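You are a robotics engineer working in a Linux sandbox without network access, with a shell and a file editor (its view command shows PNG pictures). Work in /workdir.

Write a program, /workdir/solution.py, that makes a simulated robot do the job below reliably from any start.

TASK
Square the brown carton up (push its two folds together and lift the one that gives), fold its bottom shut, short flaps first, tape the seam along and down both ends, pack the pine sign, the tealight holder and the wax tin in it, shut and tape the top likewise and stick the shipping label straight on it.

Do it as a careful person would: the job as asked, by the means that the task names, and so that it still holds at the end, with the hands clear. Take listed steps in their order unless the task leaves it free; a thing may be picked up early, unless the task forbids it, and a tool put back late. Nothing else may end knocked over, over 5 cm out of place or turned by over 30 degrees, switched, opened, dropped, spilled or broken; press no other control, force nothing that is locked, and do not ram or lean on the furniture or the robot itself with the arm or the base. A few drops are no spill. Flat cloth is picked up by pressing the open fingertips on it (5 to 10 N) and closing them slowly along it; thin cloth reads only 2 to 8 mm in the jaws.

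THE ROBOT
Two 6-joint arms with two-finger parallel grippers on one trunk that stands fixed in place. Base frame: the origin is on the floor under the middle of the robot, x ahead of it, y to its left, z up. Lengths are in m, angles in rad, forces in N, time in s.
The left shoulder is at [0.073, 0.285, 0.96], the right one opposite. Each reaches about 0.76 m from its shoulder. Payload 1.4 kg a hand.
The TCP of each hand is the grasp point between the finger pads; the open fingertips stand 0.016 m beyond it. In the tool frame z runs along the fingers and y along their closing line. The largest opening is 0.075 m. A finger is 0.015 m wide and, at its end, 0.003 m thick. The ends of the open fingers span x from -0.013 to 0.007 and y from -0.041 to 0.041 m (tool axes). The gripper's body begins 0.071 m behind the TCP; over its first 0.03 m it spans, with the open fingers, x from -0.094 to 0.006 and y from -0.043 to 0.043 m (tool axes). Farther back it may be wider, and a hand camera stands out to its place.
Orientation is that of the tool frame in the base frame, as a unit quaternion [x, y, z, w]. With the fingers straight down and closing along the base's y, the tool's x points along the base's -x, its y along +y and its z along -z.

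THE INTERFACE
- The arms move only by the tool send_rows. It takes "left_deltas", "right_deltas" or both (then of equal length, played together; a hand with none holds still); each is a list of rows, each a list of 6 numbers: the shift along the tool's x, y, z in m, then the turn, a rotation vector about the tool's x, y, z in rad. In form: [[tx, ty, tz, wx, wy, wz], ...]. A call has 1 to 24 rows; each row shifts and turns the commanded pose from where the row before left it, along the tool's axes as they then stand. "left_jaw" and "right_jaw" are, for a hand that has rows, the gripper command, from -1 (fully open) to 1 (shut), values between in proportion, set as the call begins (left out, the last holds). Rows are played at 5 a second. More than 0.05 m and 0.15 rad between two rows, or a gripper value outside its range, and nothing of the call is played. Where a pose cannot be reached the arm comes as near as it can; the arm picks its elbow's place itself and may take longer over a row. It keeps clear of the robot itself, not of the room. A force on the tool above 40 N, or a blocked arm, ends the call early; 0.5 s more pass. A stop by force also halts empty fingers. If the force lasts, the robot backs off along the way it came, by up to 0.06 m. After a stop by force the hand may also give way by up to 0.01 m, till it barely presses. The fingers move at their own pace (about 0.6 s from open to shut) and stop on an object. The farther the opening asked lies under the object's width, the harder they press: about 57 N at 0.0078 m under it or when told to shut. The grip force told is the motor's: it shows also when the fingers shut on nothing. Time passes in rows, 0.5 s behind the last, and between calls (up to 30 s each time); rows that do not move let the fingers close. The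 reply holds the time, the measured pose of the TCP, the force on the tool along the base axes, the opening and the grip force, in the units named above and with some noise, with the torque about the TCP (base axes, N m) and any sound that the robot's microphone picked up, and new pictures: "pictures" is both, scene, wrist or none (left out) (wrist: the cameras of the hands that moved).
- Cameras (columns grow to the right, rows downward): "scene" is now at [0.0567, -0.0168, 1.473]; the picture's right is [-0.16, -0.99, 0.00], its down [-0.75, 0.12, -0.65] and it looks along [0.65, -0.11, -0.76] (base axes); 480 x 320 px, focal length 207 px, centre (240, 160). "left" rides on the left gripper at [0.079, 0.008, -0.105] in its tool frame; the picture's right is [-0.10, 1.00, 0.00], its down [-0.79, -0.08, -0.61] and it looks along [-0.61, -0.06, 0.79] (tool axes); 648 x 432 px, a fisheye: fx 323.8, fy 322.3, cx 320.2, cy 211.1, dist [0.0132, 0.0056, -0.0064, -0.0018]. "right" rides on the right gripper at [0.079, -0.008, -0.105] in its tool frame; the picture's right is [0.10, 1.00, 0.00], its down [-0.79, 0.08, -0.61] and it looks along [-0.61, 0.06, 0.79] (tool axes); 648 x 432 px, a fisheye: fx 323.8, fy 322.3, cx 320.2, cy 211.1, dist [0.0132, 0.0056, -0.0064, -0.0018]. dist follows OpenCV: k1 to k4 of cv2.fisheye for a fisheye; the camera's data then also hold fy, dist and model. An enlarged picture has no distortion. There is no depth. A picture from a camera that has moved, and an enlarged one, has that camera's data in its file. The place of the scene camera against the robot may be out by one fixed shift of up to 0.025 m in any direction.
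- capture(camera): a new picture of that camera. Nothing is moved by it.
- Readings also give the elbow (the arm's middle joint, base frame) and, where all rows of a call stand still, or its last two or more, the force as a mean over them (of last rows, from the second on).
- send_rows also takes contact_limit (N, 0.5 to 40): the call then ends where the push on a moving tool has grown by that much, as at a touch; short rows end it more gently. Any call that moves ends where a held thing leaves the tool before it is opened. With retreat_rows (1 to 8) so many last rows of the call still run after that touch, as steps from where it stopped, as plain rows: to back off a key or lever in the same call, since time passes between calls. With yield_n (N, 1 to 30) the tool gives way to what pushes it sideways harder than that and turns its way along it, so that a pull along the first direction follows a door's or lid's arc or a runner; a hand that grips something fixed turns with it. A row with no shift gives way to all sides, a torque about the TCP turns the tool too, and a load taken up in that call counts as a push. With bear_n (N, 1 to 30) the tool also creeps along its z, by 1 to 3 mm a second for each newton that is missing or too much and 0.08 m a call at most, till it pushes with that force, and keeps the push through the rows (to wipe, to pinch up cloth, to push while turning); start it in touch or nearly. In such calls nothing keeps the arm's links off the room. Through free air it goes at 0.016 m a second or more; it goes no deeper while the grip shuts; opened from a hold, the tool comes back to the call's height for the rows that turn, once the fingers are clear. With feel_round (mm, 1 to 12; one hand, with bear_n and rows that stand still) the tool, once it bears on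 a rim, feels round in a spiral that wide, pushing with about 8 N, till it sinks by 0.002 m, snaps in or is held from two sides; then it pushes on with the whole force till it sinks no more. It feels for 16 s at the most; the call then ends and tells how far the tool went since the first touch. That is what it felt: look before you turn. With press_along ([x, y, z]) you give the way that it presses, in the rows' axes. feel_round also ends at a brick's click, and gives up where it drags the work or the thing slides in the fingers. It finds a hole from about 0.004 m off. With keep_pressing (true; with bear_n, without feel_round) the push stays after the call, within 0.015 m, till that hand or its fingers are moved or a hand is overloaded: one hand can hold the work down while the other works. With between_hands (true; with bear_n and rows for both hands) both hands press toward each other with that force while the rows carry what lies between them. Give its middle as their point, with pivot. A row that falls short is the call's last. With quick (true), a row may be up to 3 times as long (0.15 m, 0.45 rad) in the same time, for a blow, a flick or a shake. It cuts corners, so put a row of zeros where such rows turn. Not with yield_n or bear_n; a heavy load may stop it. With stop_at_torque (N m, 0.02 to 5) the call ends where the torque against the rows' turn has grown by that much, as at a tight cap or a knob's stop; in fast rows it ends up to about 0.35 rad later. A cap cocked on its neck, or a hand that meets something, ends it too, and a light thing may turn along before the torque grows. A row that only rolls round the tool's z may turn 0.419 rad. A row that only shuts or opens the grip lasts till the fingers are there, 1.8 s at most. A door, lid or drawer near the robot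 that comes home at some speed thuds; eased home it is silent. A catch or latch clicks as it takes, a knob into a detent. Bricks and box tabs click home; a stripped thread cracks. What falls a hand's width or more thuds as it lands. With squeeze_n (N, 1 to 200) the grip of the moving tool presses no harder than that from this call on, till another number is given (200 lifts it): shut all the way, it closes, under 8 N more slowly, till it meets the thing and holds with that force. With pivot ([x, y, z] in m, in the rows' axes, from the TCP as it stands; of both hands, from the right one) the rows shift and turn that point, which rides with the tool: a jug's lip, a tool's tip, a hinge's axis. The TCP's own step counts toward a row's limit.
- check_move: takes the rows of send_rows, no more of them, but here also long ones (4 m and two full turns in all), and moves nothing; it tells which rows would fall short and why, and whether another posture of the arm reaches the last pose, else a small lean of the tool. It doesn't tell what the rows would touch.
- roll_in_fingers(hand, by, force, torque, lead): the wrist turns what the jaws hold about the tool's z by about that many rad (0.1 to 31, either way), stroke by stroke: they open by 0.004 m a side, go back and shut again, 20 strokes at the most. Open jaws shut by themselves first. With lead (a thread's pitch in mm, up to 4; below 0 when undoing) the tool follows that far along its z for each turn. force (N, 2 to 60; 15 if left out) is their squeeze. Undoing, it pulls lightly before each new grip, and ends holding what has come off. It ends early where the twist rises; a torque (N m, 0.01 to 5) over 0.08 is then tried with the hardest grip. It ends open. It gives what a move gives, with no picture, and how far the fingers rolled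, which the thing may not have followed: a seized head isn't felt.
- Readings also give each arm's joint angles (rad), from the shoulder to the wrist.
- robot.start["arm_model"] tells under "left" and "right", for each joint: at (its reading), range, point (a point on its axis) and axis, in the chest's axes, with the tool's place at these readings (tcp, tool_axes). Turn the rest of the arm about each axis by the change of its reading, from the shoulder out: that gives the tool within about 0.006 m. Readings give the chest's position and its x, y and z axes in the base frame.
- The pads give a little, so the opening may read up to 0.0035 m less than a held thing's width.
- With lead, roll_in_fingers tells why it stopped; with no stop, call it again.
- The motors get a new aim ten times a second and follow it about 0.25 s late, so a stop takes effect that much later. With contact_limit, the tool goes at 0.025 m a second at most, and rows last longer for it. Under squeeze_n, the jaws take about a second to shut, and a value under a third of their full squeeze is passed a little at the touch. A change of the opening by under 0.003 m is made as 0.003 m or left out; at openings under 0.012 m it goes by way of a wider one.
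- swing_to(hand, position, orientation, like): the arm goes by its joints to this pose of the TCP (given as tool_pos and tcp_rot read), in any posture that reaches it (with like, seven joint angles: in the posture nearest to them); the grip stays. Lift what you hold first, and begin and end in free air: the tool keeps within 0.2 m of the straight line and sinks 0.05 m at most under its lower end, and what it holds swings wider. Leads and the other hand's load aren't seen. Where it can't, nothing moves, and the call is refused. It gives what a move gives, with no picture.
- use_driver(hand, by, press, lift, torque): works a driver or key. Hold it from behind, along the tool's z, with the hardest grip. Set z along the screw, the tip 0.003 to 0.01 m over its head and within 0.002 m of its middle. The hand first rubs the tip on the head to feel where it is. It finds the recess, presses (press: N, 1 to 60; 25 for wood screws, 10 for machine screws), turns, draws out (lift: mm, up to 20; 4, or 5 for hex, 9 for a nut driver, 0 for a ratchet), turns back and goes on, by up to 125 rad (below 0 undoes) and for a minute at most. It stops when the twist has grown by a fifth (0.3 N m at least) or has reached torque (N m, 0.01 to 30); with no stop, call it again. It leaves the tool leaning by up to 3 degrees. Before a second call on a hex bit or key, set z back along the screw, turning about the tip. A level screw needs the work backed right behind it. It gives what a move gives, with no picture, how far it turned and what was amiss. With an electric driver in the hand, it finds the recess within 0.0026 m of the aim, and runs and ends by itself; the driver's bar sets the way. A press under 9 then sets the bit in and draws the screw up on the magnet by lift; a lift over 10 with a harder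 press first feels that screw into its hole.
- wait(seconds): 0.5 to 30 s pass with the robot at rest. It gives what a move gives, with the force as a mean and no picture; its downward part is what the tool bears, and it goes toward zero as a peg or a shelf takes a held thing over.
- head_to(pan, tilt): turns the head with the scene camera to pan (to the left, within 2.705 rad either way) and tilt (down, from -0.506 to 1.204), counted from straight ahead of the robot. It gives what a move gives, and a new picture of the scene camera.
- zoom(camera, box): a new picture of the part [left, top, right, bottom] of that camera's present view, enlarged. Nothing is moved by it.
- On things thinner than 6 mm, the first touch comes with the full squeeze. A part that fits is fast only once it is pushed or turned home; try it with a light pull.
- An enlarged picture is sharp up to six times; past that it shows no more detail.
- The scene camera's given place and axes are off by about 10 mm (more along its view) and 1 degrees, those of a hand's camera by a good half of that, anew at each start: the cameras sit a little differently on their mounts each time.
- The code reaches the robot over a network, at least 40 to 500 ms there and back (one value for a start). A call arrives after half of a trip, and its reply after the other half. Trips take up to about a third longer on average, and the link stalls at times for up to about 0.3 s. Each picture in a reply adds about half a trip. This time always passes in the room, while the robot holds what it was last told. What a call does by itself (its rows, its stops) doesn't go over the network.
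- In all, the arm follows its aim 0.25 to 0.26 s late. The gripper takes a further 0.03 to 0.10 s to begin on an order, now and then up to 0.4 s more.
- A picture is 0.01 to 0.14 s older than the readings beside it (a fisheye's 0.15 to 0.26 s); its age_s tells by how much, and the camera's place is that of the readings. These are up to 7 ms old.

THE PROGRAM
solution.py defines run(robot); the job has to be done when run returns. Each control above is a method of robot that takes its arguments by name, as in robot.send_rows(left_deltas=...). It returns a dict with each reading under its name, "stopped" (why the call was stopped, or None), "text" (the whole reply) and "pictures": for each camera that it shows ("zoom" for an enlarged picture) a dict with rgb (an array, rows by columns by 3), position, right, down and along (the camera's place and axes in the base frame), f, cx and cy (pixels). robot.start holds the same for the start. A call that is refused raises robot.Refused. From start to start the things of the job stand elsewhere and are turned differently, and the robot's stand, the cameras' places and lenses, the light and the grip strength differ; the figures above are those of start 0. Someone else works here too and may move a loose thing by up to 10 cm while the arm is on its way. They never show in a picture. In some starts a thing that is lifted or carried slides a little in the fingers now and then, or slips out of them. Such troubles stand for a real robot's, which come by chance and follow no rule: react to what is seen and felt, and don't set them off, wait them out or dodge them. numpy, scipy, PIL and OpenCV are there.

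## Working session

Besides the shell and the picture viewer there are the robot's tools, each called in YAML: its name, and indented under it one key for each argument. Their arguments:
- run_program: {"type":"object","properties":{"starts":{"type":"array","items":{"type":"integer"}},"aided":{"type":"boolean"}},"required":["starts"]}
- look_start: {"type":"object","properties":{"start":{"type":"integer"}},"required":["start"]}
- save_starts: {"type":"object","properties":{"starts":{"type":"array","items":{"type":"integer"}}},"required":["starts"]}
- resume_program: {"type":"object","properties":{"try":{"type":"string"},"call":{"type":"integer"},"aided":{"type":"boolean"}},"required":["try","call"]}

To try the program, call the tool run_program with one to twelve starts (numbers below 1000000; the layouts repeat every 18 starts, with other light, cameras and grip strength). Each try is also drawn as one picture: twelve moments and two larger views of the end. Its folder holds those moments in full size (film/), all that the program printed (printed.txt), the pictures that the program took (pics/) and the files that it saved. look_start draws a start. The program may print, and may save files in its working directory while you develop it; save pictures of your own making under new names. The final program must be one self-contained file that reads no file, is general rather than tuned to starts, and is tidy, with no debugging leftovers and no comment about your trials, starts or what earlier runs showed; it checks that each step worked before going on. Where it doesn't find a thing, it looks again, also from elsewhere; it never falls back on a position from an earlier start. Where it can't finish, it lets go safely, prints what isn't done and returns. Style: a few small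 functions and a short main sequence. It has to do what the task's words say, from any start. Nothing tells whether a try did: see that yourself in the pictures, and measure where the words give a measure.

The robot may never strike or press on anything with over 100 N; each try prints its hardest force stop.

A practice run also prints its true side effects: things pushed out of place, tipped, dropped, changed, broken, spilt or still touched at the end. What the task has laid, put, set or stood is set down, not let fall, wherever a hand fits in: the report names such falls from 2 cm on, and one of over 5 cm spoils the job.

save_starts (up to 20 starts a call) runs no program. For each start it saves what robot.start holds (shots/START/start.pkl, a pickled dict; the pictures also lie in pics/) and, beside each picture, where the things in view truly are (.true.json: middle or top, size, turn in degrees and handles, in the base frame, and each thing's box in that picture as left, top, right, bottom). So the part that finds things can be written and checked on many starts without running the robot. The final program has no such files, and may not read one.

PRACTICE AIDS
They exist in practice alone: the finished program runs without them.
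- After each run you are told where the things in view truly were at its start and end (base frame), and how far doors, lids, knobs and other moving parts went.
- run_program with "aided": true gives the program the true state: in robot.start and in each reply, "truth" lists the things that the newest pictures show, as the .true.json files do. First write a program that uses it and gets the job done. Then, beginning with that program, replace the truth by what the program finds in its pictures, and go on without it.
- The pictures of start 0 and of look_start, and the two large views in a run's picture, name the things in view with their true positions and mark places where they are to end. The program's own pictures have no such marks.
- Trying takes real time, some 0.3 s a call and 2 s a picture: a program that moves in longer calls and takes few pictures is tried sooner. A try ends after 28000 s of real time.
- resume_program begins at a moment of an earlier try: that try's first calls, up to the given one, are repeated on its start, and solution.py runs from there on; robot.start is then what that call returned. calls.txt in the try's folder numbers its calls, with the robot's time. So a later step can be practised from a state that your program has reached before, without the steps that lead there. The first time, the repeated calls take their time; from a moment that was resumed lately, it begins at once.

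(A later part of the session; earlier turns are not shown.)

```bash
cd /workdir; cat dev/oo.py; for s in 385 388 389 392; do echo == $s; grep -n -B6 -A3 "slipped out into" runs/247_start$s/log.txt | cut -c1-200; done; cat dev/aid.py | head -70
```

```text
import sys,glob,cv2,numpy as np
# oo.py run cols scale start:call,call ...
a=sys.argv[1:]; ims=[]
for spec in a[3:]:
    s,calls=spec.split(':')
    fs=sorted(glob.glob('/workdir/runs/%s_start%s/o_*.jpg'%(a[0],s)))
    for c in calls.split(','):
        if '-' in c: lo,hi=map(int,c.split('-')); ims+=[cv2.imread(f) for f in fs if lo<=int(f[-8:-4])<=hi]
        else: ims.append(cv2.imread(min(fs,key=lambda f:abs(int(f[-8:-4])-int(c)))))
cols,sc=int(a[1]),float(a[2]); ims=[cv2.resize(i,None,fx=sc,fy=sc,interpolation=cv2.INTER_AREA) for i in ims]; ims+=[ims[0]*0]*(-len(ims)%cols)
cv2.imwrite('/workdir/pics/a.png',np.vstack([np.hstack(ims[i:i+cols]) for i in range(0,len(ims),cols)])); print(len(ims))
== 385
133- 946 #500 > stow_good
134-     #503 heard: thud
135-     #504 heard: thud, thud
136- 953 #504 > let_go
137-     #506 REACH right [ 0.438 -0.159  1.029] [ 0.4  0.6  0.8  1.6  0.1 -0.7] [-0.06]
138-     #507 REACH right [ 0.458 -0.169  1.074] [ 0.4  0.7  0.4  1.7  0.1 -0.7] [-0.21]
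139:The tealight holder has slipped out into the carton.
140-[('pine', '(35 2 17)', 0), ('teal', '(-575 -300 -714)', 90), ('wax ', '(149 -374 29)', 0)]
141-teal: packed (-575 -300 -714) tilt 90
142- 965 #511 > pick_good
== 388
168-     #682 REACH right [ 0.466 -0.163  0.991] [ 0.3  0.7  0.7  1.6  0.  -0.1] [-0.03]
169-     #683 REACH right [ 0.483 -0.173  1.045] [ 0.3  0.9  0.2  1.8  0.  -0.1] [-0.25]
170-1150 #693 > tow
171-1170 #703 BOX 3 (0.380 0.058) y-0 a90[  5  -3 -24 -24] TRUE 3 (0.379 0.050) y-1 a92[  1  -1 -26 -26] OFF 0 -3 Q 0.98 0.16 0.93
172-1170 #704 BOX 3 (0.380 0.058) y-0 a90[  5  -3 -24 -24] TRUE 3 (0.379 0.050) y-1 a92[  1  -1 -26 -26] OFF 0 -3
173-1173 #706 BOX 3 (0.377 0.070) y-0 a90[  5  -3 -24 -24] TRUE 3 (0.376 0.063) y-1 a92[  1  -1 -26 -26]
174:The wax tin has slipped out into the carton.
175-[('pine', '(35 -9 17)', 0), ('teal', '(-25 -6 30)', 90), ('wax ', '(285 -177 17)', 0)]
176-wax : D7 #640 D6 #665 packed (285 -177 17) tilt 0
== 389
168-1377 #698 > let_go
169-     #700 REACH right [ 0.427 -0.232  1.028] [0.1 0.5 0.9 1.6 0.  0.2] [-0.06]
170-     #701 REACH right [ 0.45  -0.243  1.07 ] [0.1 0.6 0.7 1.7 0.  0.2] [-0.12]
171-1396 #711 > tow
172-1420 #721 BOX 3 (0.387 0.014) y0 a90[  6  -4 -24 -25] TRUE 3 (0.385 0.014) y-2 a88[  1  -1 -27 -27] OFF 0 -3
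173-1422 #723 BOX 3 (0.385 0.031) y1 a90[  6  -4 -24 -25] TRUE 3 (0.383 0.031) y-2 a88[  1  -1 -27 -27]
174:The tealight holder has slipped out into the carton.
175-[('pine', '(27 -32 17)', 0), ('teal', '(187 -407 27)', 18), ('wax ', '(-12 -314 29)', 0)]
176-teal: D9 #682 packed (187 -407 27) tilt 18
177-1450 #739 > pick_good
== 392
146- 896 #464 > pick_good
147- 911 #476 > stow_good
148- 911 #477 BOX 3 (0.353 -0.077) y0 a90[  3  -4 -25 -25] Q 1.00 0.14 0.87
149- 919 #481 > let_go
150-     #483 REACH right [ 0.374 -0.084  1.026] [ 0.7  0.5  0.9  1.6 -0.  -0.7] [-0.08]
151-     #484 REACH right [ 0.394 -0.087  1.069] [ 0.7  0.6  0.7  1.7 -0.  -0.7] [-0.17]
152:The pine sign has slipped out into the carton.
153-[('pine', '(19 0 17)', 180), ('teal', '(41 -373 35)', 0), ('wax ', '(-16 -453 29)', 0)]
154-pine: packed (19 0 17) tilt 180
155- 934 #489 > pick_good
# ======== development only: truth-backed eyes, logging ========
import pickle, os
np.set_printoptions(precision=3, suppress=True, linewidth=160)
def carton_fit(th):
    def model(x):
        K=Rot.from_rotvec(x[3:6]).as_matrix(); H,L,W=K.T; a=x[6]; d=-np.cos(a)*L+np.sin(a)*W; n=np.sin(a)*L+np.cos(a)*W; o=x[:3]
        side={'front':(o-0.075*d-0.00175*W,L,0.051),'back':(o+0.075*d+0.00175*W,-L,0.051),'left':(o+0.105*L+0.00175*n,d,0.047),'right':(o-0.105*L-0.00175*n,-d,0.047)}
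        r=[]
        for k,(p,ax,h) in side.items():
            t=th.get('brown carton %s wall'%k)
            if t: r+=[*(p-t['centre']),*(0.1*(H+t['axis'])),0.1*(a-np.radians(180-t['now'] if k=='back' else t['now']))]
            for e,sg in (('bottom',1),('top',-1)):
                t=th.get('brown carton %s %s flap'%(k,e))
                if t: r+=[*(p-sg*h*H-t['pivot']),*(0.1*(sg*ax-t['axis']))]
        return r+[1e-5*(a-np.pi/2)]*7
    top=None
    for b in (0,1.57,-1.57,3.0):
        s=least_squares(model,[0.4,0,0.82,0,b,0,1.4])
        if top is None or s.cost<top.cost: top=s
        if top.cost<2e-5: break
    x=top.x
    return x[:3],Rot.from_rotvec(x[3:6]).as_matrix(),np.degrees(x[6])
def true_carton(th,old):
    o,K,a=carton_fit(th); yaw=yaw_of(K[:,1])-90; H=yawed(yaw).T@K[:,0]
    pitch=np.degrees(np.arctan2(-H[2],H[0])); turns=int(round(pitch/90))%4
    foot=on_table(o+(0.075*cos(a)*K[:,1] if turns==0 else 0))
    names={1:('front bottom','back bottom','left bottom','right bottom'),3:('back top','front top','left top','right top')}.get(turns)
    flaps=tuple(th.get('brown carton %s flap'%n,{'now':old.flaps[i]})['now'] for i,n in enumerate(names)) if names else (0,0,0,0)
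    box=Carton(foot,yaw,turns,a,flaps)
    return box,(wrap(pitch,90),np.degrees(np.arcsin(K[2,1])),o[2]-box.middle[2])
def true_gun(t,G0):
    c=np.array(t['centre']); d=np.array(t['handles'][0])-c
    def f(w):
        G=Rot.from_rotvec(w).as_matrix()@G0; n=G[:,0]
        return [*((G@[-0.0935,-0.017,0]-d)/0.0005),(np.degrees(np.arccos(np.clip(G[2,2],-1,1)))-t['tilt'])/0.3,*(0.02*w),wrap(yaw_of(n)-t['yaw'])/0.5]
    G=yawed(t['yaw']) if t['tilt']<3 else Rot.from_rotvec(least_squares(f,np.zeros(3)).x).as_matrix()@G0
    return Gun(c+G@[0.1415,-0.0505,0],G)
def true_block(t):
    lo,hi=t['foot_top_z']; return Block(np.array([*t['centre'][:2],(lo+hi)/2]),yawed(t['yaw']),np.array([*t['size'][:2],hi-lo])/2)
LAST={}
def overlay(v,name,*shapes):
    im=(v.picture['rgb']*(0.65+0.35*v.open)[...,None]).astype(np.uint8)
    for s in shapes:
        for u in v.project(Sketch(s,v.eye,0.005).points): cv2.circle(im,tuple(int(k) for k in np.round(u)),0,(0,255,255),-1)
    cv2.putText(im,'%d %s'%(CALLS[0],name),(4,14),0,0.5,(255,255,0),1); cv2.imwrite('o_%04d.jpg'%CALLS[0],im[...,::-1])
def show_box(b): return '%d (%.3f %.3f) y%.0f a%.0f%s'%(b.turns,*b.foot[:2],b.yaw,b.skew,np.round(b.flaps).astype(int) if b.turns%2 else '')
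class DevEyes(Eyes):
    said=None
    def look(s,*a,**k):
        s.view=v=Eyes.look(s,*a,**k); import sys; pic=dict(v.picture); pic['rgb']=cv2.imencode('.png',pic['rgb'])[1]
        with open('data.pkl','ab') as f:
            pickle.dump(dict(tag=sys._getframe(1).f_code.co_name,call=CALLS[0],pic=pic,truth=LAST.get('truth'),mount=s.mount.copy(),box=s.box and tuple(s.box),hidden=s.hidden(k.get('with_load',True)),
                whole=None if s.whole.picture is getattr(s,'kept',None) else s.whole.picture,pose={h:s.arms.reading(h) for h in SIDE},things={k:tuple(t) for k,t in s.things.items()}),f)
        s.kept=s.whole.picture; return v
    def th(s): return {t['name']:t for t in LAST.get('truth') or []}
    def shows_carton(s,view,box,plainly):
        ok=Eyes.shows_carton(s,view,box,plainly); q=view.quality(solid(box.faces()),'card'); overlay(view,show_box(box)+' q%.2f %.2f %.2f'%q,solid(box.faces())); text='BOX '+show_box(box); th=s.th()
        if sum('wall' in n or 'flap' in n for n in th)>=4:
            t,off=true_carton(th,box); e=1000*(box.foot-t.foot)[:2]
            if t.turns!=box.turns or np.abs(e).max()>6 or abs(t.yaw-box.yaw)>2.5 or abs(t.skew-box.skew)>2.5 or np.abs(np.subtract(t.flaps,box.flaps)).max()>6: text+=' TRUE '+show_box(t)
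            if max(abs(off[0]),abs(off[1]))>2.5: text+=' OFF %.0f %.0f'%off[:2]
        else: text+=' ?'
        if not ok or q[1]<0.13: text+=' Q %.2f %.2f %.2f'%q
        if not ok or s.said is None or s.said.turns!=box.turns or norm(s.said.foot-box.foot)>0.004 or np.abs(carton_numbers(s.said)-carton_numbers(box)).max()>2.5 or 'TRUE' in text: log(s.arms,text)
        s.said=box; return ok
    def gun(s):
        try: g=Eyes.gun(s)
        except Trouble: overlay(s.view,'no gun'); raise
        overlay(s.view,'gun q%.2f %.2f %.2f'%s.view.quality(gun_shape(g),'red'),gun_shape(g)); t=s.th().get('red tape gun')
        if t and norm(g.roller-true_gun(t,g.axes).roller)>0.007: log(s.arms,'gun err %s tilt %s'%(np.round(1000*(g.roller-true_gun(t,g.axes).roller)),t['tilt']))
```

```bash
cd /workdir; sed -n 105,141p runs/247_start385/log.txt | cut -c1-180; sed -n 500,506p runs/247_start385/calls.txt | cut -c1-250; sed -n 150,168p runs/247_start389/log.txt | cut -c1-180; python3 dev/oo.py 247 4 0.8 385:510 388:712 389:738 392:488 391:676,829,560 395:795 378:599 393:629 389:730,733
```

```text
 802 #401 BOX 3 (0.409 -0.079) y-0 a90[  5  -5 -27 -23] ?
 802 #403 > again pine sign (85 -491 24) tilt 0
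 802 #404 > pick_good
 822 #416 > stow_good
     #419 heard: thud
 829 #420 > let_go
     #422 REACH right [ 0.536 -0.283  1.005] [ 0.1  1.   0.2  1.7 -0.1 -0.7] [-0.16]
                                       ~~~^^^^^^^^^^^^^
  File "solution.py", line 2491, in play
    import sys; n=_play(s,aims,jaws)
                  ~~~~~^^^^^^^^^^^^^
  File "solution.py", line 326, in play
    raise Trouble('the arm was stopped: ' + (self.reply['stopped'] or 'out of reach'))
<run_path>.Trouble: the arm was stopped: stopped in row 1 (right hand): the force on the tool passed its limit at 40 N (the readings are from after the stop); the commanded pose is

 837 #427 > let_go
     #428 REACH left [0.223 0.502 1.055] [ 0.9  0.1  1.3  1.6 -0.   0.1] [-0.07]
     #429 REACH right [ 0.605 -0.278  0.93 ] [ 0.1  1.1  0.2  1.4 -0.1 -0.7] [-0.06]
 849 #439 > again pine sign (148 -287 23) tilt 15
 849 #440 > pick_good
 873 #454 > let_go
 883 #464 > again pine sign (157 -297 24) tilt 0
 883 #465 > pick_good
 905 #477 > stow_good
 918 #483 set (-1 0 -3)
[('pine', '(35 2 17)', 0), ('teal', '(52 -361 35)', 0), ('wax ', '(149 -374 29)', 0)]
pine: D2 #403 D12 [the arm was stopped: stopped in ro] #439 D2 #464 packed (35 2 17) tilt 0
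 932 #489 > pick_good
 946 #500 > stow_good
     #503 heard: thud
     #504 heard: thud, thud
 953 #504 > let_go
     #506 REACH right [ 0.438 -0.159  1.029] [ 0.4  0.6  0.8  1.6  0.1 -0.7] [-0.06]
     #507 REACH right [ 0.458 -0.169  1.074] [ 0.4  0.7  0.4  1.7  0.1 -0.7] [-0.21]
The tealight holder has slipped out into the carton.
[('pine', '(35 2 17)', 0), ('teal', '(-575 -300 -714)', 90), ('wax ', '(149 -374 29)', 0)]
teal: packed (-575 -300 -714) tilt 90
500 946.5 s send_rows
501 946.8 s zoom
502 950.1 s send_rows
503 951.5 s send_rows
504 953.4 s send_rows
505 955.0 s send_rows
506 956.8 s send_rows
1190 #600 > tow
1214 #610 BOX 3 (0.387 0.017) y0 a90[  6  -4 -24 -25]
1217 #612 BOX 3 (0.385 0.030) y0 a90[  6  -4 -24 -25]
1228 #617 > pick_good
1249 #630 > tow
1268 #640 BOX 3 (0.387 -0.083) y1 a90[  6  -6 -24 -25]
1280 #644 > stow_good
1297 #651 set (-1 -2 -4)
[('pine', '(31 -28 17)', 0), ('teal', '(-22 -298 35)', 0), ('wax ', '(-12 -201 29)', 0)]
pine: D14 #435 D13 #494 [the pine sign is not found] #539 D6 #591 packed (31 -28 17) tilt 0
1312 #657 > pick_good
1328 #668 > stow_good
     #671 heard: thud
1334 #672 > let_go
     #674 REACH right [ 0.424 -0.302  1.033] [ 0.   0.5  1.   1.6  0.  -0.4] [-0.08]
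1344 #682 > again tealight holder (23 -262 35) tilt 0
1344 #683 > pick_good
1369 #694 > stow_good
1377 #698 > let_go
12
```

View /workdir/pics/a.png

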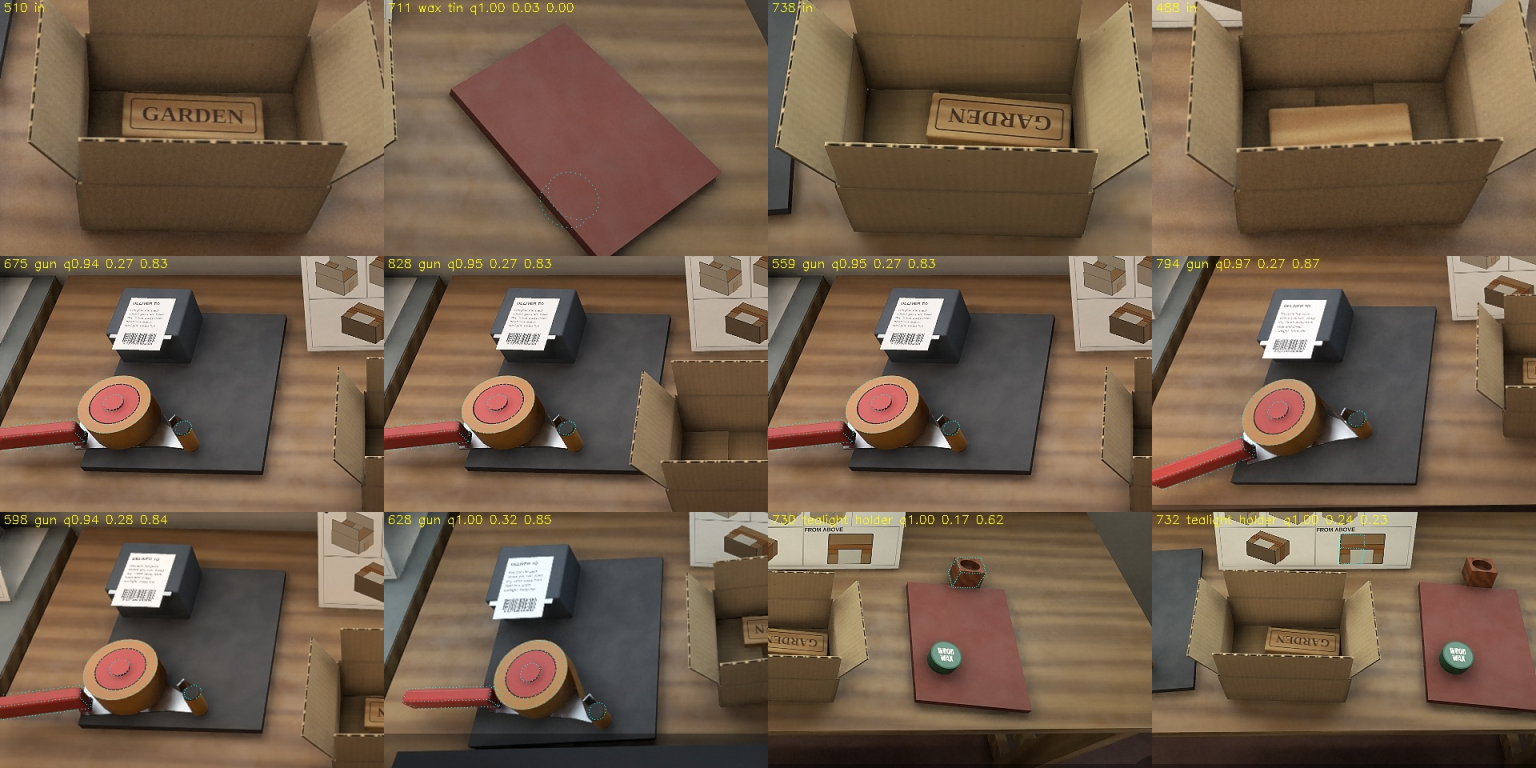

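```bash
cd /workdir; for s in 391 393 395 378; do echo == $s; grep "again\|FAILED\|packed" runs/247_start$s/log.txt | cut -c1-230; done; python3 dev/oo.py 247 4 0.8 391:564,568,680,686,833,838 395:799,803 378:603,608 393:633,640; cat src/d_gauge.py | sed -n 1,50p
```

```text
== 391
 910 #507 > again pine sign (111 -335 24) tilt 0
 942 #533 > again pine sign (105 -334 24) tilt 0
 974 #560 > again pine sign (115 -276 21) tilt 12
 999 #582 > again pine sign (115 -276 21) tilt 12
1023 #604 > again pine sign (115 -276 21) tilt 12
pine: D14 #507 D4 #533 D8 #560 [the fingers have come down on the ] #582 [the fingers have come down on the ] #604 [the fingers have come down on the ] FAILED
1078 #650 > again tealight holder (99 -346 41) tilt 90
1110 #676 > again tealight holder (98 -386 47) tilt 136
    pack(arms,eyes,name); line+=' packed '+where(eyes,name); break
1171 #721 > again tealight holder (103 -496 47) tilt 136
    pack(arms,eyes,name); line+=' packed '+where(eyes,name); break
1230 #764 > again tealight holder (101 -493 47) tilt 136
    pack(arms,eyes,name); line+=' packed '+where(eyes,name); break
teal: D14 #650 D5 #676 [the tealight holder is not found] #721 [the tealight holder is not found] #764 [the tealight holder is not found] FAILED
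1318 #829 > again wax tin (90 -514 43) tilt 87
    pack(arms,eyes,name); line+=' packed '+where(eyes,name); break
1374 #872 > again wax tin (92 -515 43) tilt 87
    pack(arms,eyes,name); line+=' packed '+where(eyes,name); break
1430 #915 > again wax tin (94 -515 43) tilt 87
    pack(arms,eyes,name); line+=' packed '+where(eyes,name); break
wax : D12 #829 [the wax tin is not found] #872 [the wax tin is not found] #915 [the wax tin is not found] FAILED
== 393
 885 #417 > again pine sign (16 -348 24) tilt 0
 930 #447 > again pine sign (42 -328 24) tilt 0
 969 #472 > again pine sign (43 -331 24) tilt 0
pine: D5 #417 D7 #447 D2 #472 packed (32 -9 17) tilt 0
1056 #522 > again tealight holder (162 -298 20) tilt 0
1098 #551 > again tealight holder (166 -307 20) tilt 0
1140 #580 > again tealight holder (155 -327 20) tilt 0
teal: D15 #522 D6 #551 D8 #580 packed (-27 -4 24) tilt 0
1231 #629 > again wax tin (97 -132 14) tilt 0
1309 #677 > again wax tin (99 -223 14) tilt 0
1339 #697 > again wax tin (98 -223 14) tilt 0
wax : D16 #629 [the fingers have come down on the ] #677 [the fingers have come down on the ] #697 [the fingers have come down on the ] FAILED
== 395
 809 #409 > again pine sign (54 -326 24) tilt 0
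 841 #436 > again pine sign (62 -328 24) tilt 0
 877 #463 > again pine sign (89 -222 9) tilt 0
pine: D10 #409 D5 #436 D14 #463 packed (33 -4 17) tilt 0
1087 #589 > again tealight holder (111 -288 20) tilt 0
1120 #614 > again tealight holder (82 -378 35) tilt 0
1184 #654 > again tealight holder (39 -364 35) tilt 0
teal: D16 #589 D7 #614 D9 #654 packed (-25 -4 24) tilt 0
1263 #703 > again wax tin (83 -169 14) tilt 180
1339 #755 > again wax tin (40 -474 29) tilt 180
1403 #795 > again wax tin (71 -292 43) tilt 87
    pack(arms,eyes,name); line+=' packed '+where(eyes,name); break
1470 #842 > again wax tin (70 -393 43) tilt 87
    pack(arms,eyes,name); line+=' packed '+where(eyes,name); break
1531 #885 > again wax tin (69 -393 43) tilt 87
    pack(arms,eyes,name); line+=' packed '+where(eyes,name); break
wax : D14 #703 D12 #755 D16 #795 [the wax tin is not found] #842 [the wax tin is not found] #885 [the wax tin is not found] FAILED
== 378
 788 #427 > again pine sign (157 -200 9) tilt 0
 860 #481 > again pine sign (151 -465 24) tilt 0
 886 #505 > again pine sign (151 -465 24) tilt 0
 916 #530 > again pine sign (142 -463 24) tilt 0
pine: D12 #427 D10 #481 [the fingers have come down on the ] #505 D4 #530 packed (34 2 17) tilt 0
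1030 #599 > again tealight holder (190 -281 28) tilt 21
    pack(arms,eyes,name); line+=' packed '+where(eyes,name); break
1090 #644 > again tealight holder (194 -386 28) tilt 21
    pack(arms,eyes,name); line+=' packed '+where(eyes,name); break
1146 #687 > again tealight holder (193 -385 28) tilt 21
    pack(arms,eyes,name); line+=' packed '+where(eyes,name); break
teal: D15 #599 [the tealight holder is not found] #644 [the tealight holder is not found] #687 [the tealight holder is not found] FAILED
1230 #752 > again wax tin (92 -494 29) tilt 0
1259 #776 > again wax tin (117 -505 29) tilt 0
1316 #816 > again wax tin (160 -365 29) tilt 0
wax : D10 #752 D8 #776 D12 #816 packed (33 4 40) tilt 0
12
# ---------------------------------------------------------------- gauging the arms

FAULT_SPREAD = np.array([0.011, 0.014, 0.014, 0.09, 0.02, 0.035, 0.02, 0.015, 0.005])
CAMERA_AT, CAMERA_SIGHT = np.array([0.079, 0, -0.105]), unit([-0.45, 0, 0.89])
Shot = namedtuple('Shot', 'hand q at head_rays hand_rays')


def gauging_poses(arms, hand, count=12):
    """Postures, as unlike as can be, in which the hand's camera faces the leaflet."""
    sheet = arms.things['leaflet']
    q = arms.chance.uniform(LOW + 0.2, HIGH - 0.2, (300000, 6))
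    tcp, axes, _ = chain(hand, q)
    sight = sheet.middle - 0.1 * sheet.axes[:, 0] - tcp - axes @ CAMERA_AT
    q = q[(np.abs((tcp - [0.38, 0.08 * SIDE[hand], 0.94]) / [0.13, 0.23, 0.11]).max(1) < 1) & (axes[:, 2, 2] < 0.1) & (norm(sight) < 0.55)
          & ((unit(sight) * (axes @ CAMERA_SIGHT)).sum(1) > cos(33)) & (unit(sight) @ sheet.axes[:, 0] > cos(55))]
    q = q[arms.clearance(arms.arm[hand].balls(q)) > 0.04]
    chosen = [0]
    while len(chosen) < count:
        chosen.append(norm(q[:, None] - q[chosen]).min(1).argmax())
    q = q[chosen][np.argsort(q[chosen, 5])]
    return [Pose(tcp, axes, ZERO, ZERO) for tcp, axes in zip(*chain(hand, q)[:2])]


def on_page(sheet, spots):
    """Points on the leaflet's face, by millimetres from a corner."""
    return sheet.middle + (0.001 * spots - [0.23, 0.17]) @ sheet.axes[:, 1:].T - 0.1 * sheet.axes[:, 0]


def marks(rgb, project, sheet):
    """Striking points of the leaflet as a picture shows it, and their descriptions."""
    pixels = project(on_page(sheet, np.stack(np.meshgrid(np.arange(460), np.arange(340)), -1))).astype(np.float32)
    page = cv2.remap(cv2.cvtColor(rgb, cv2.COLOR_RGB2GRAY), pixels, None, cv2.INTER_LINEAR)
    spots, looks = cv2.SIFT_create(contrastThreshold=0.012).detectAndCompute(cv2.GaussianBlur(page, (0, 0), 1), None)
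    return np.array([spot.pt for spot in spots]), looks


def hand_shot(hand, q, picture, head, head_marks, sheet):
    """The rays from the head, and from the hand's camera in the tool's axes, to the same points of the leaflet."""
    def fisheye(points):
        d = (points - picture['position']) @ np.column_stack([picture[k] for k in ('right', 'down', 'along')])
        off = np.minimum(1.5, np.arctan2(norm(d[..., :2]), d[..., 2]))[..., None]
        bent = off * np.polyval([*picture['dist'][::-1], 1], off ** 2)
        return [picture['cx'], picture['cy']] + bent * unit(d[..., :2]) * [picture['f'], picture['fy']] - 0.5

    (spots, looks), (tcp, axes, _) = marks(picture['rgb'], fisheye, sheet), chain(hand, q, AS_TOLD)
    expect(len(spots) > 12, 'the leaflet is not in view')
    pairs = np.array([(spots[a.queryIdx], head_marks[0][a.trainIdx])
                      for a, b in cv2.BFMatcher().knnMatch(looks, head_marks[1], k=2) if a.distance < 0.8 * b.distance])
    expect(len(pairs) > 12, 'the leaflet is not in view')
    pairs = pairs[cv2.findHomography(pairs[:, 0], pairs[:, 1], cv2.RANSAC, 2.0)[1][:, 0] > 0]
```

View /workdir/pics/a.png

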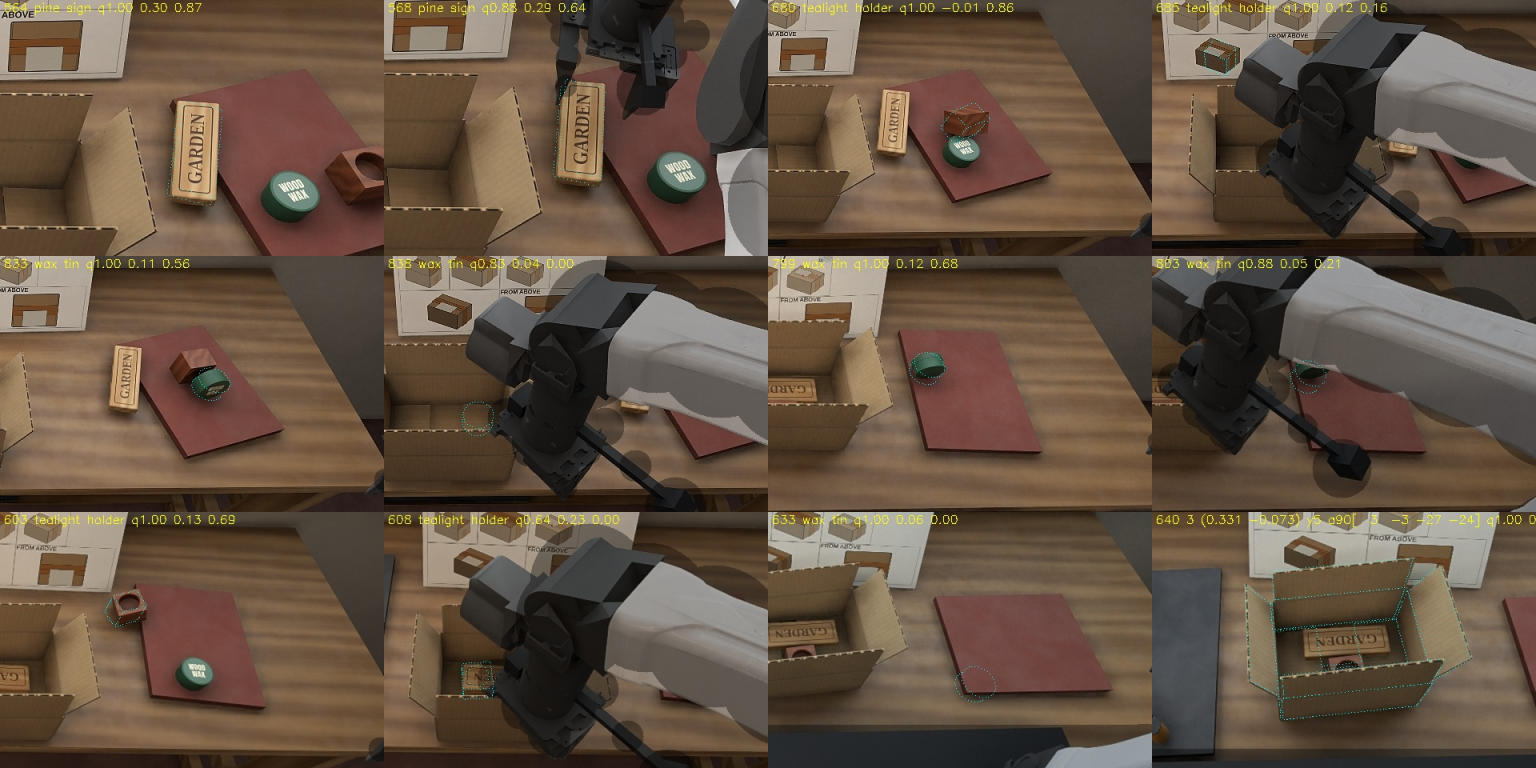

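```bash
cd /workdir; sed -n 1,46p src/d_find.py; sed -n 1,45p src/c_things.py; sed -n 1,40p src/a_geometry.py; sed -n 70,130p dev/aid.py
```

```text
# ---------------------------------------------------------------- finding the things

BLACK_BOARD, RED_BOARD = (0.33, 0.28, 0.015), (0.2, 0.26, 0.015)
LABEL_HEIGHT = BOARD + 0.075
PLATE_EDGE = np.array([0.156, -0.25, 0.893])
COLOUR_AND_SWING = {'pine sign': ('wood', 90), 'tealight holder': ('walnut', 45), 'wax tin': ('green', 0)}
# For each flap: the angles that it may have, and how much a degree off the expected one counts against a fit.
FLAP_ANGLES = 2 * [(range(-6, 97, 3), 0.0006)] + 2 * [(range(-45, 112, 3), 0.0012)]
MOUNT_SPREAD = 0.01


def standing(x, size, foot):
    return Block(np.array([x[0], x[1], foot + size[2] / 2]), yawed(x[2]), np.array(size) / 2)


def slab(size, foot):
    """The shape, by (x, y, yaw), of a block that stands at height foot."""
    return lambda x: solid(box_faces(standing(x, size, foot)))


def feeder(board, overhang=0.0):
    """The label feeder on the black board; the label overhangs it toward the robot."""
    return Block(board.middle + board.axes @ [0.096 - overhang / 2, 0.072, 0.045], board.axes, np.array([0.055 + overhang / 2, 0.06, 0.0375]))


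def board_and_feeder(x):
    board = standing(x, BLACK_BOARD, TABLE)
    return solid(np.vstack([box_faces(board), box_faces(feeder(board))]))


def square(middle, axes, side):
    return np.array([(middle - axes @ [side / 2, side / 2, 0], side * axes[:, 0], side * axes[:, 1])])


def good_shape(name, size, foot):
    def shape(x):
        block = standing(x, size, foot)
        top = block.middle + block.half[2] * UP
        if name == 'wax tin':
            rim, height = ring(top, block.axes, 0.028, 16), 2 * block.half[2] * UP
            wall = np.concatenate([ring(top, block.axes, 0.027, 16), np.tile(-height, (16, 1, 1))], 1)
            return np.vstack([wall, square(top, block.axes, 0.039)]), np.vstack([rim, rim - [height, ZERO]])
        return solid(box_faces(block), ring(top, block.axes, 0.0204) if size == GOODS['tealight holder'] else NOTHING)
    return shape


# ---------------------------------------------------------------- the things

LYING, BOTTOM_UP, LYING_TAPED, UPRIGHT = range(4)
NEAR, FAR, LEFT_END, RIGHT_END = range(4)
HALF_LENGTH, HALF_WIDTH, LONG_HINGE, SHORT_HINGE, FLAP = 0.105, 0.075, 0.051, 0.047, 0.075
CARD, FLAT = 0.0035, 2
OPEN, SHUT = (0, 0, 0, 0), (90, 90, 90, 90)


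class Carton(namedtuple('Carton', 'foot yaw turns skew flaps taped', defaults=(90, OPEN, False))):
    """foot: the middle of the side it rests on. turns: how often it has been tipped away from the robot; a fraction if it leans.
    skew: the angle between its walls. flaps: how far the four flaps that point up are folded in; taped: whether for good."""

    @property
    def axes(self):
        return yawed(self.yaw)

    @property
    def across(self):
        return self.axes[:, 0]

    @property
    def along(self):
        return self.axes[:, 1]

    @property
    def tilt(self):
        return 90 * (self.turns - BOTTOM_UP)

    @property
    def middle(self):
        if self.turns == LYING:
            return self.foot + HALF_WIDTH * (sin(self.skew) * UP - cos(self.skew) * self.along) + CARD * UP
        if self.turns == UPRIGHT:
            return self.foot + 0.054 * UP
        return self.foot + ((LONG_HINGE + FLAP) * cos(self.tilt) + (HALF_WIDTH + CARD) * sin(self.tilt)) * UP

    @property
    def top(self):
        return self.middle + 0.053 * UP

    def fold(self, skew):
        """Where the fold that gives is, with the lying carton opened to skew."""
        return self.foot - (HALF_LENGTH + 0.15 * cos(skew)) * self.along + (0.15 * sin(skew) + CARD) * UP

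"""Square up a flat carton, close and tape its bottom, pack it, close and tape its top, and label it."""
import contextlib
import functools
import itertools
import re
from collections import namedtuple

import cv2
import numpy as np
from scipy.optimize import least_squares
from scipy.spatial.transform import Rotation as Rot

# ---------------------------------------------------------------- geometry

AHEAD, LEFT, UP = np.eye(3)
ZERO = np.zeros(3)
SIDE = {'left': 1.0, 'right': -1.0}
OTHER = {'left': 'right', 'right': 'left'}
TABLE = 0.74
BOARD = TABLE + 0.015
TIP = np.array([-0.003, 0.0, 0.016])


class Trouble(Exception):
    """A step did not go as planned."""


def expect(holds, what):
    if not holds:
        raise Trouble(what)


def norm(v):
    return np.linalg.norm(v, axis=-1)


def unit(v):
    return np.asarray(v, float) / norm(v)[..., None]


        if t and norm(g.roller-true_gun(t,g.axes).roller)>0.007: log(s.arms,'gun err %s tilt %s'%(np.round(1000*(g.roller-true_gun(t,g.axes).roller)),t['tilt']))
        return g
    def held_gun(s,guess):
        try: g=Eyes.held_gun(s,guess)
        except Trouble: overlay(s.view,'no held gun',gun_shape(guess)); raise
        overlay(s.view,'held q%.2f %.2f %.2f'%s.view.quality(gun_shape(g),'red'),gun_shape(g)); t=s.th().get('red tape gun')
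        log(s.arms,'held gun off %s %s true %s'%(np.round(1000*(g.roller-guess.roller)),np.degrees(Rot.from_matrix(g.axes@guess.axes.T).as_rotvec()).round(),np.round(1000*(true_gun(t,g.axes).roller-guess.roller)) if t else '?'))
        return g
import builtins
LOUD=[False]
def print(*a):
    with open('log.txt','a') as f: builtins.print(*a,file=f)
    if LOUD[0]: builtins.print(*a)
def say(*a):
    print(*a)
    if not LOUD[0]: builtins.print(*a)
def troubled(arms,eyes,title,trouble):
    import traceback; tb=traceback.extract_tb(trouble.__traceback__)
    say('#%d T %s: %s'%(CALLS[0],'>'.join(f.name for f in tb[1:] if f.name not in ('g','expect','move','traced_move','call')),str(trouble)[:110])); save()
    if eyes.whole is not None: overlay(eyes.look(eyes.box.middle+0.04*UP,0.27),'trouble')
def steps(arms,eyes,last=99):
    while STEP[0]<min(last+1,len(STEPS)):
        log(arms,'STEP %d %s'%(STEP[0],STEPS[STEP[0]][0])); save()
        if not attempt(arms,eyes,*STEPS[STEP[0]]): say('FAILED step',STEP[0],'#%d'%CALLS[0]); return
        STEP[0]+=1
    save(); say('DONE to step',STEP[0]-1,'#%d'%CALLS[0])
def log(arms,text): print('%4.0f #%d %s'%(arms.reply['time'],CALLS[0],text))
CALLS=[0]
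class Counted:
    def __init__(s,r): s._r=r; s.start=r.start; s.Refused=r.Refused
    def __getattr__(s,n):
        def call(**k):
            CALLS[0]+=1; r=getattr(s._r,n)(**k); LAST['truth']=r.get('truth')
            extra=[l for l in r.get('text','').split('\n') if l and not l.startswith(('time','left','right','chest','head','stops so far','stopped in','picture','zoom','truth'))]
            extra+=[l.replace('out of reach, approached as far as the arm can:','') for l in r.get('text','').split('\n') if 'out of reach' in l]
            if extra and n=='send_rows': print('     #%d'%CALLS[0],' | '.join(extra)[:150])
            return r
        return call
def traced(name):
    f=globals()[name]
    def g(arms,*a,**k):
        log(arms,'> '+name); save(); return f(arms,*a,**k)
    g.__name__=name; globals()[name]=g
for n in 'lay_out push_folds press_over shift stand_up lay_down ease_short_flaps fold_short_flaps shut_long_flaps crease_long_flap tow pick_gun tack run_strip pick_good draw_near stow_good peel_label lay_label rub_label let_go'.split(): traced(n)
CROP=np.s_[80:293,160:480]; ONLY=None; TRACE=set(); SHOW='wrist'; FORCES=False; SPLIT=0; LOCAL=False
def fmt(v): return '('+' '.join('%d'%round(k) for k in v)+')'
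_move=Arms.move
def move(s,*a,**k):
    import sys; fr=sys._getframe(1); name=fr.f_code.co_name
    n=min([len(k[h]) if isinstance(k[h],list) else 1 for h in SIDE if h in k])
    if name in TRACE and SPLIT and n>SPLIT:
        for i in range(0,n,SPLIT): traced_move(s,name,*a,**{**k,'rest':k.get('rest',0) if i+SPLIT>=n else 0,**{h:k[h][i:i+SPLIT] for h in SIDE if h in k}})
    else: traced_move(s,name,*a,**k)
def traced_move(s,name,*a,**k):
    _move(s,*a,**k)
    if name in TRACE:
        hands=[h for h in SIDE if h in k]; text=' '.join('%s%s%s'%(h[0].upper(),fmt(1000*s.lag(h)),'F'+fmt(s.reply[h+'_force']) if FORCES else '') for h in hands); th={}
        for h in ([h for h in hands if ONLY in (None,h)] if SHOW=='wrist' else [SHOW] if SHOW in ('zoom','left','right') else []):
            if h=='zoom': v=EYE[0].look(np.mean([s.aim(h).point for h in hands],0),0.16); im=v.picture['rgb'].copy()
            else: r=s.robot.capture(camera=h); im=cv2.resize(r['pictures'][h]['rgb'][CROP],(480,320),interpolation=cv2.INTER_CUBIC); im=(255*(im/255)**0.7).astype(np.uint8)
            th.update({t['name']:t for t in LAST['truth'] or []})
```

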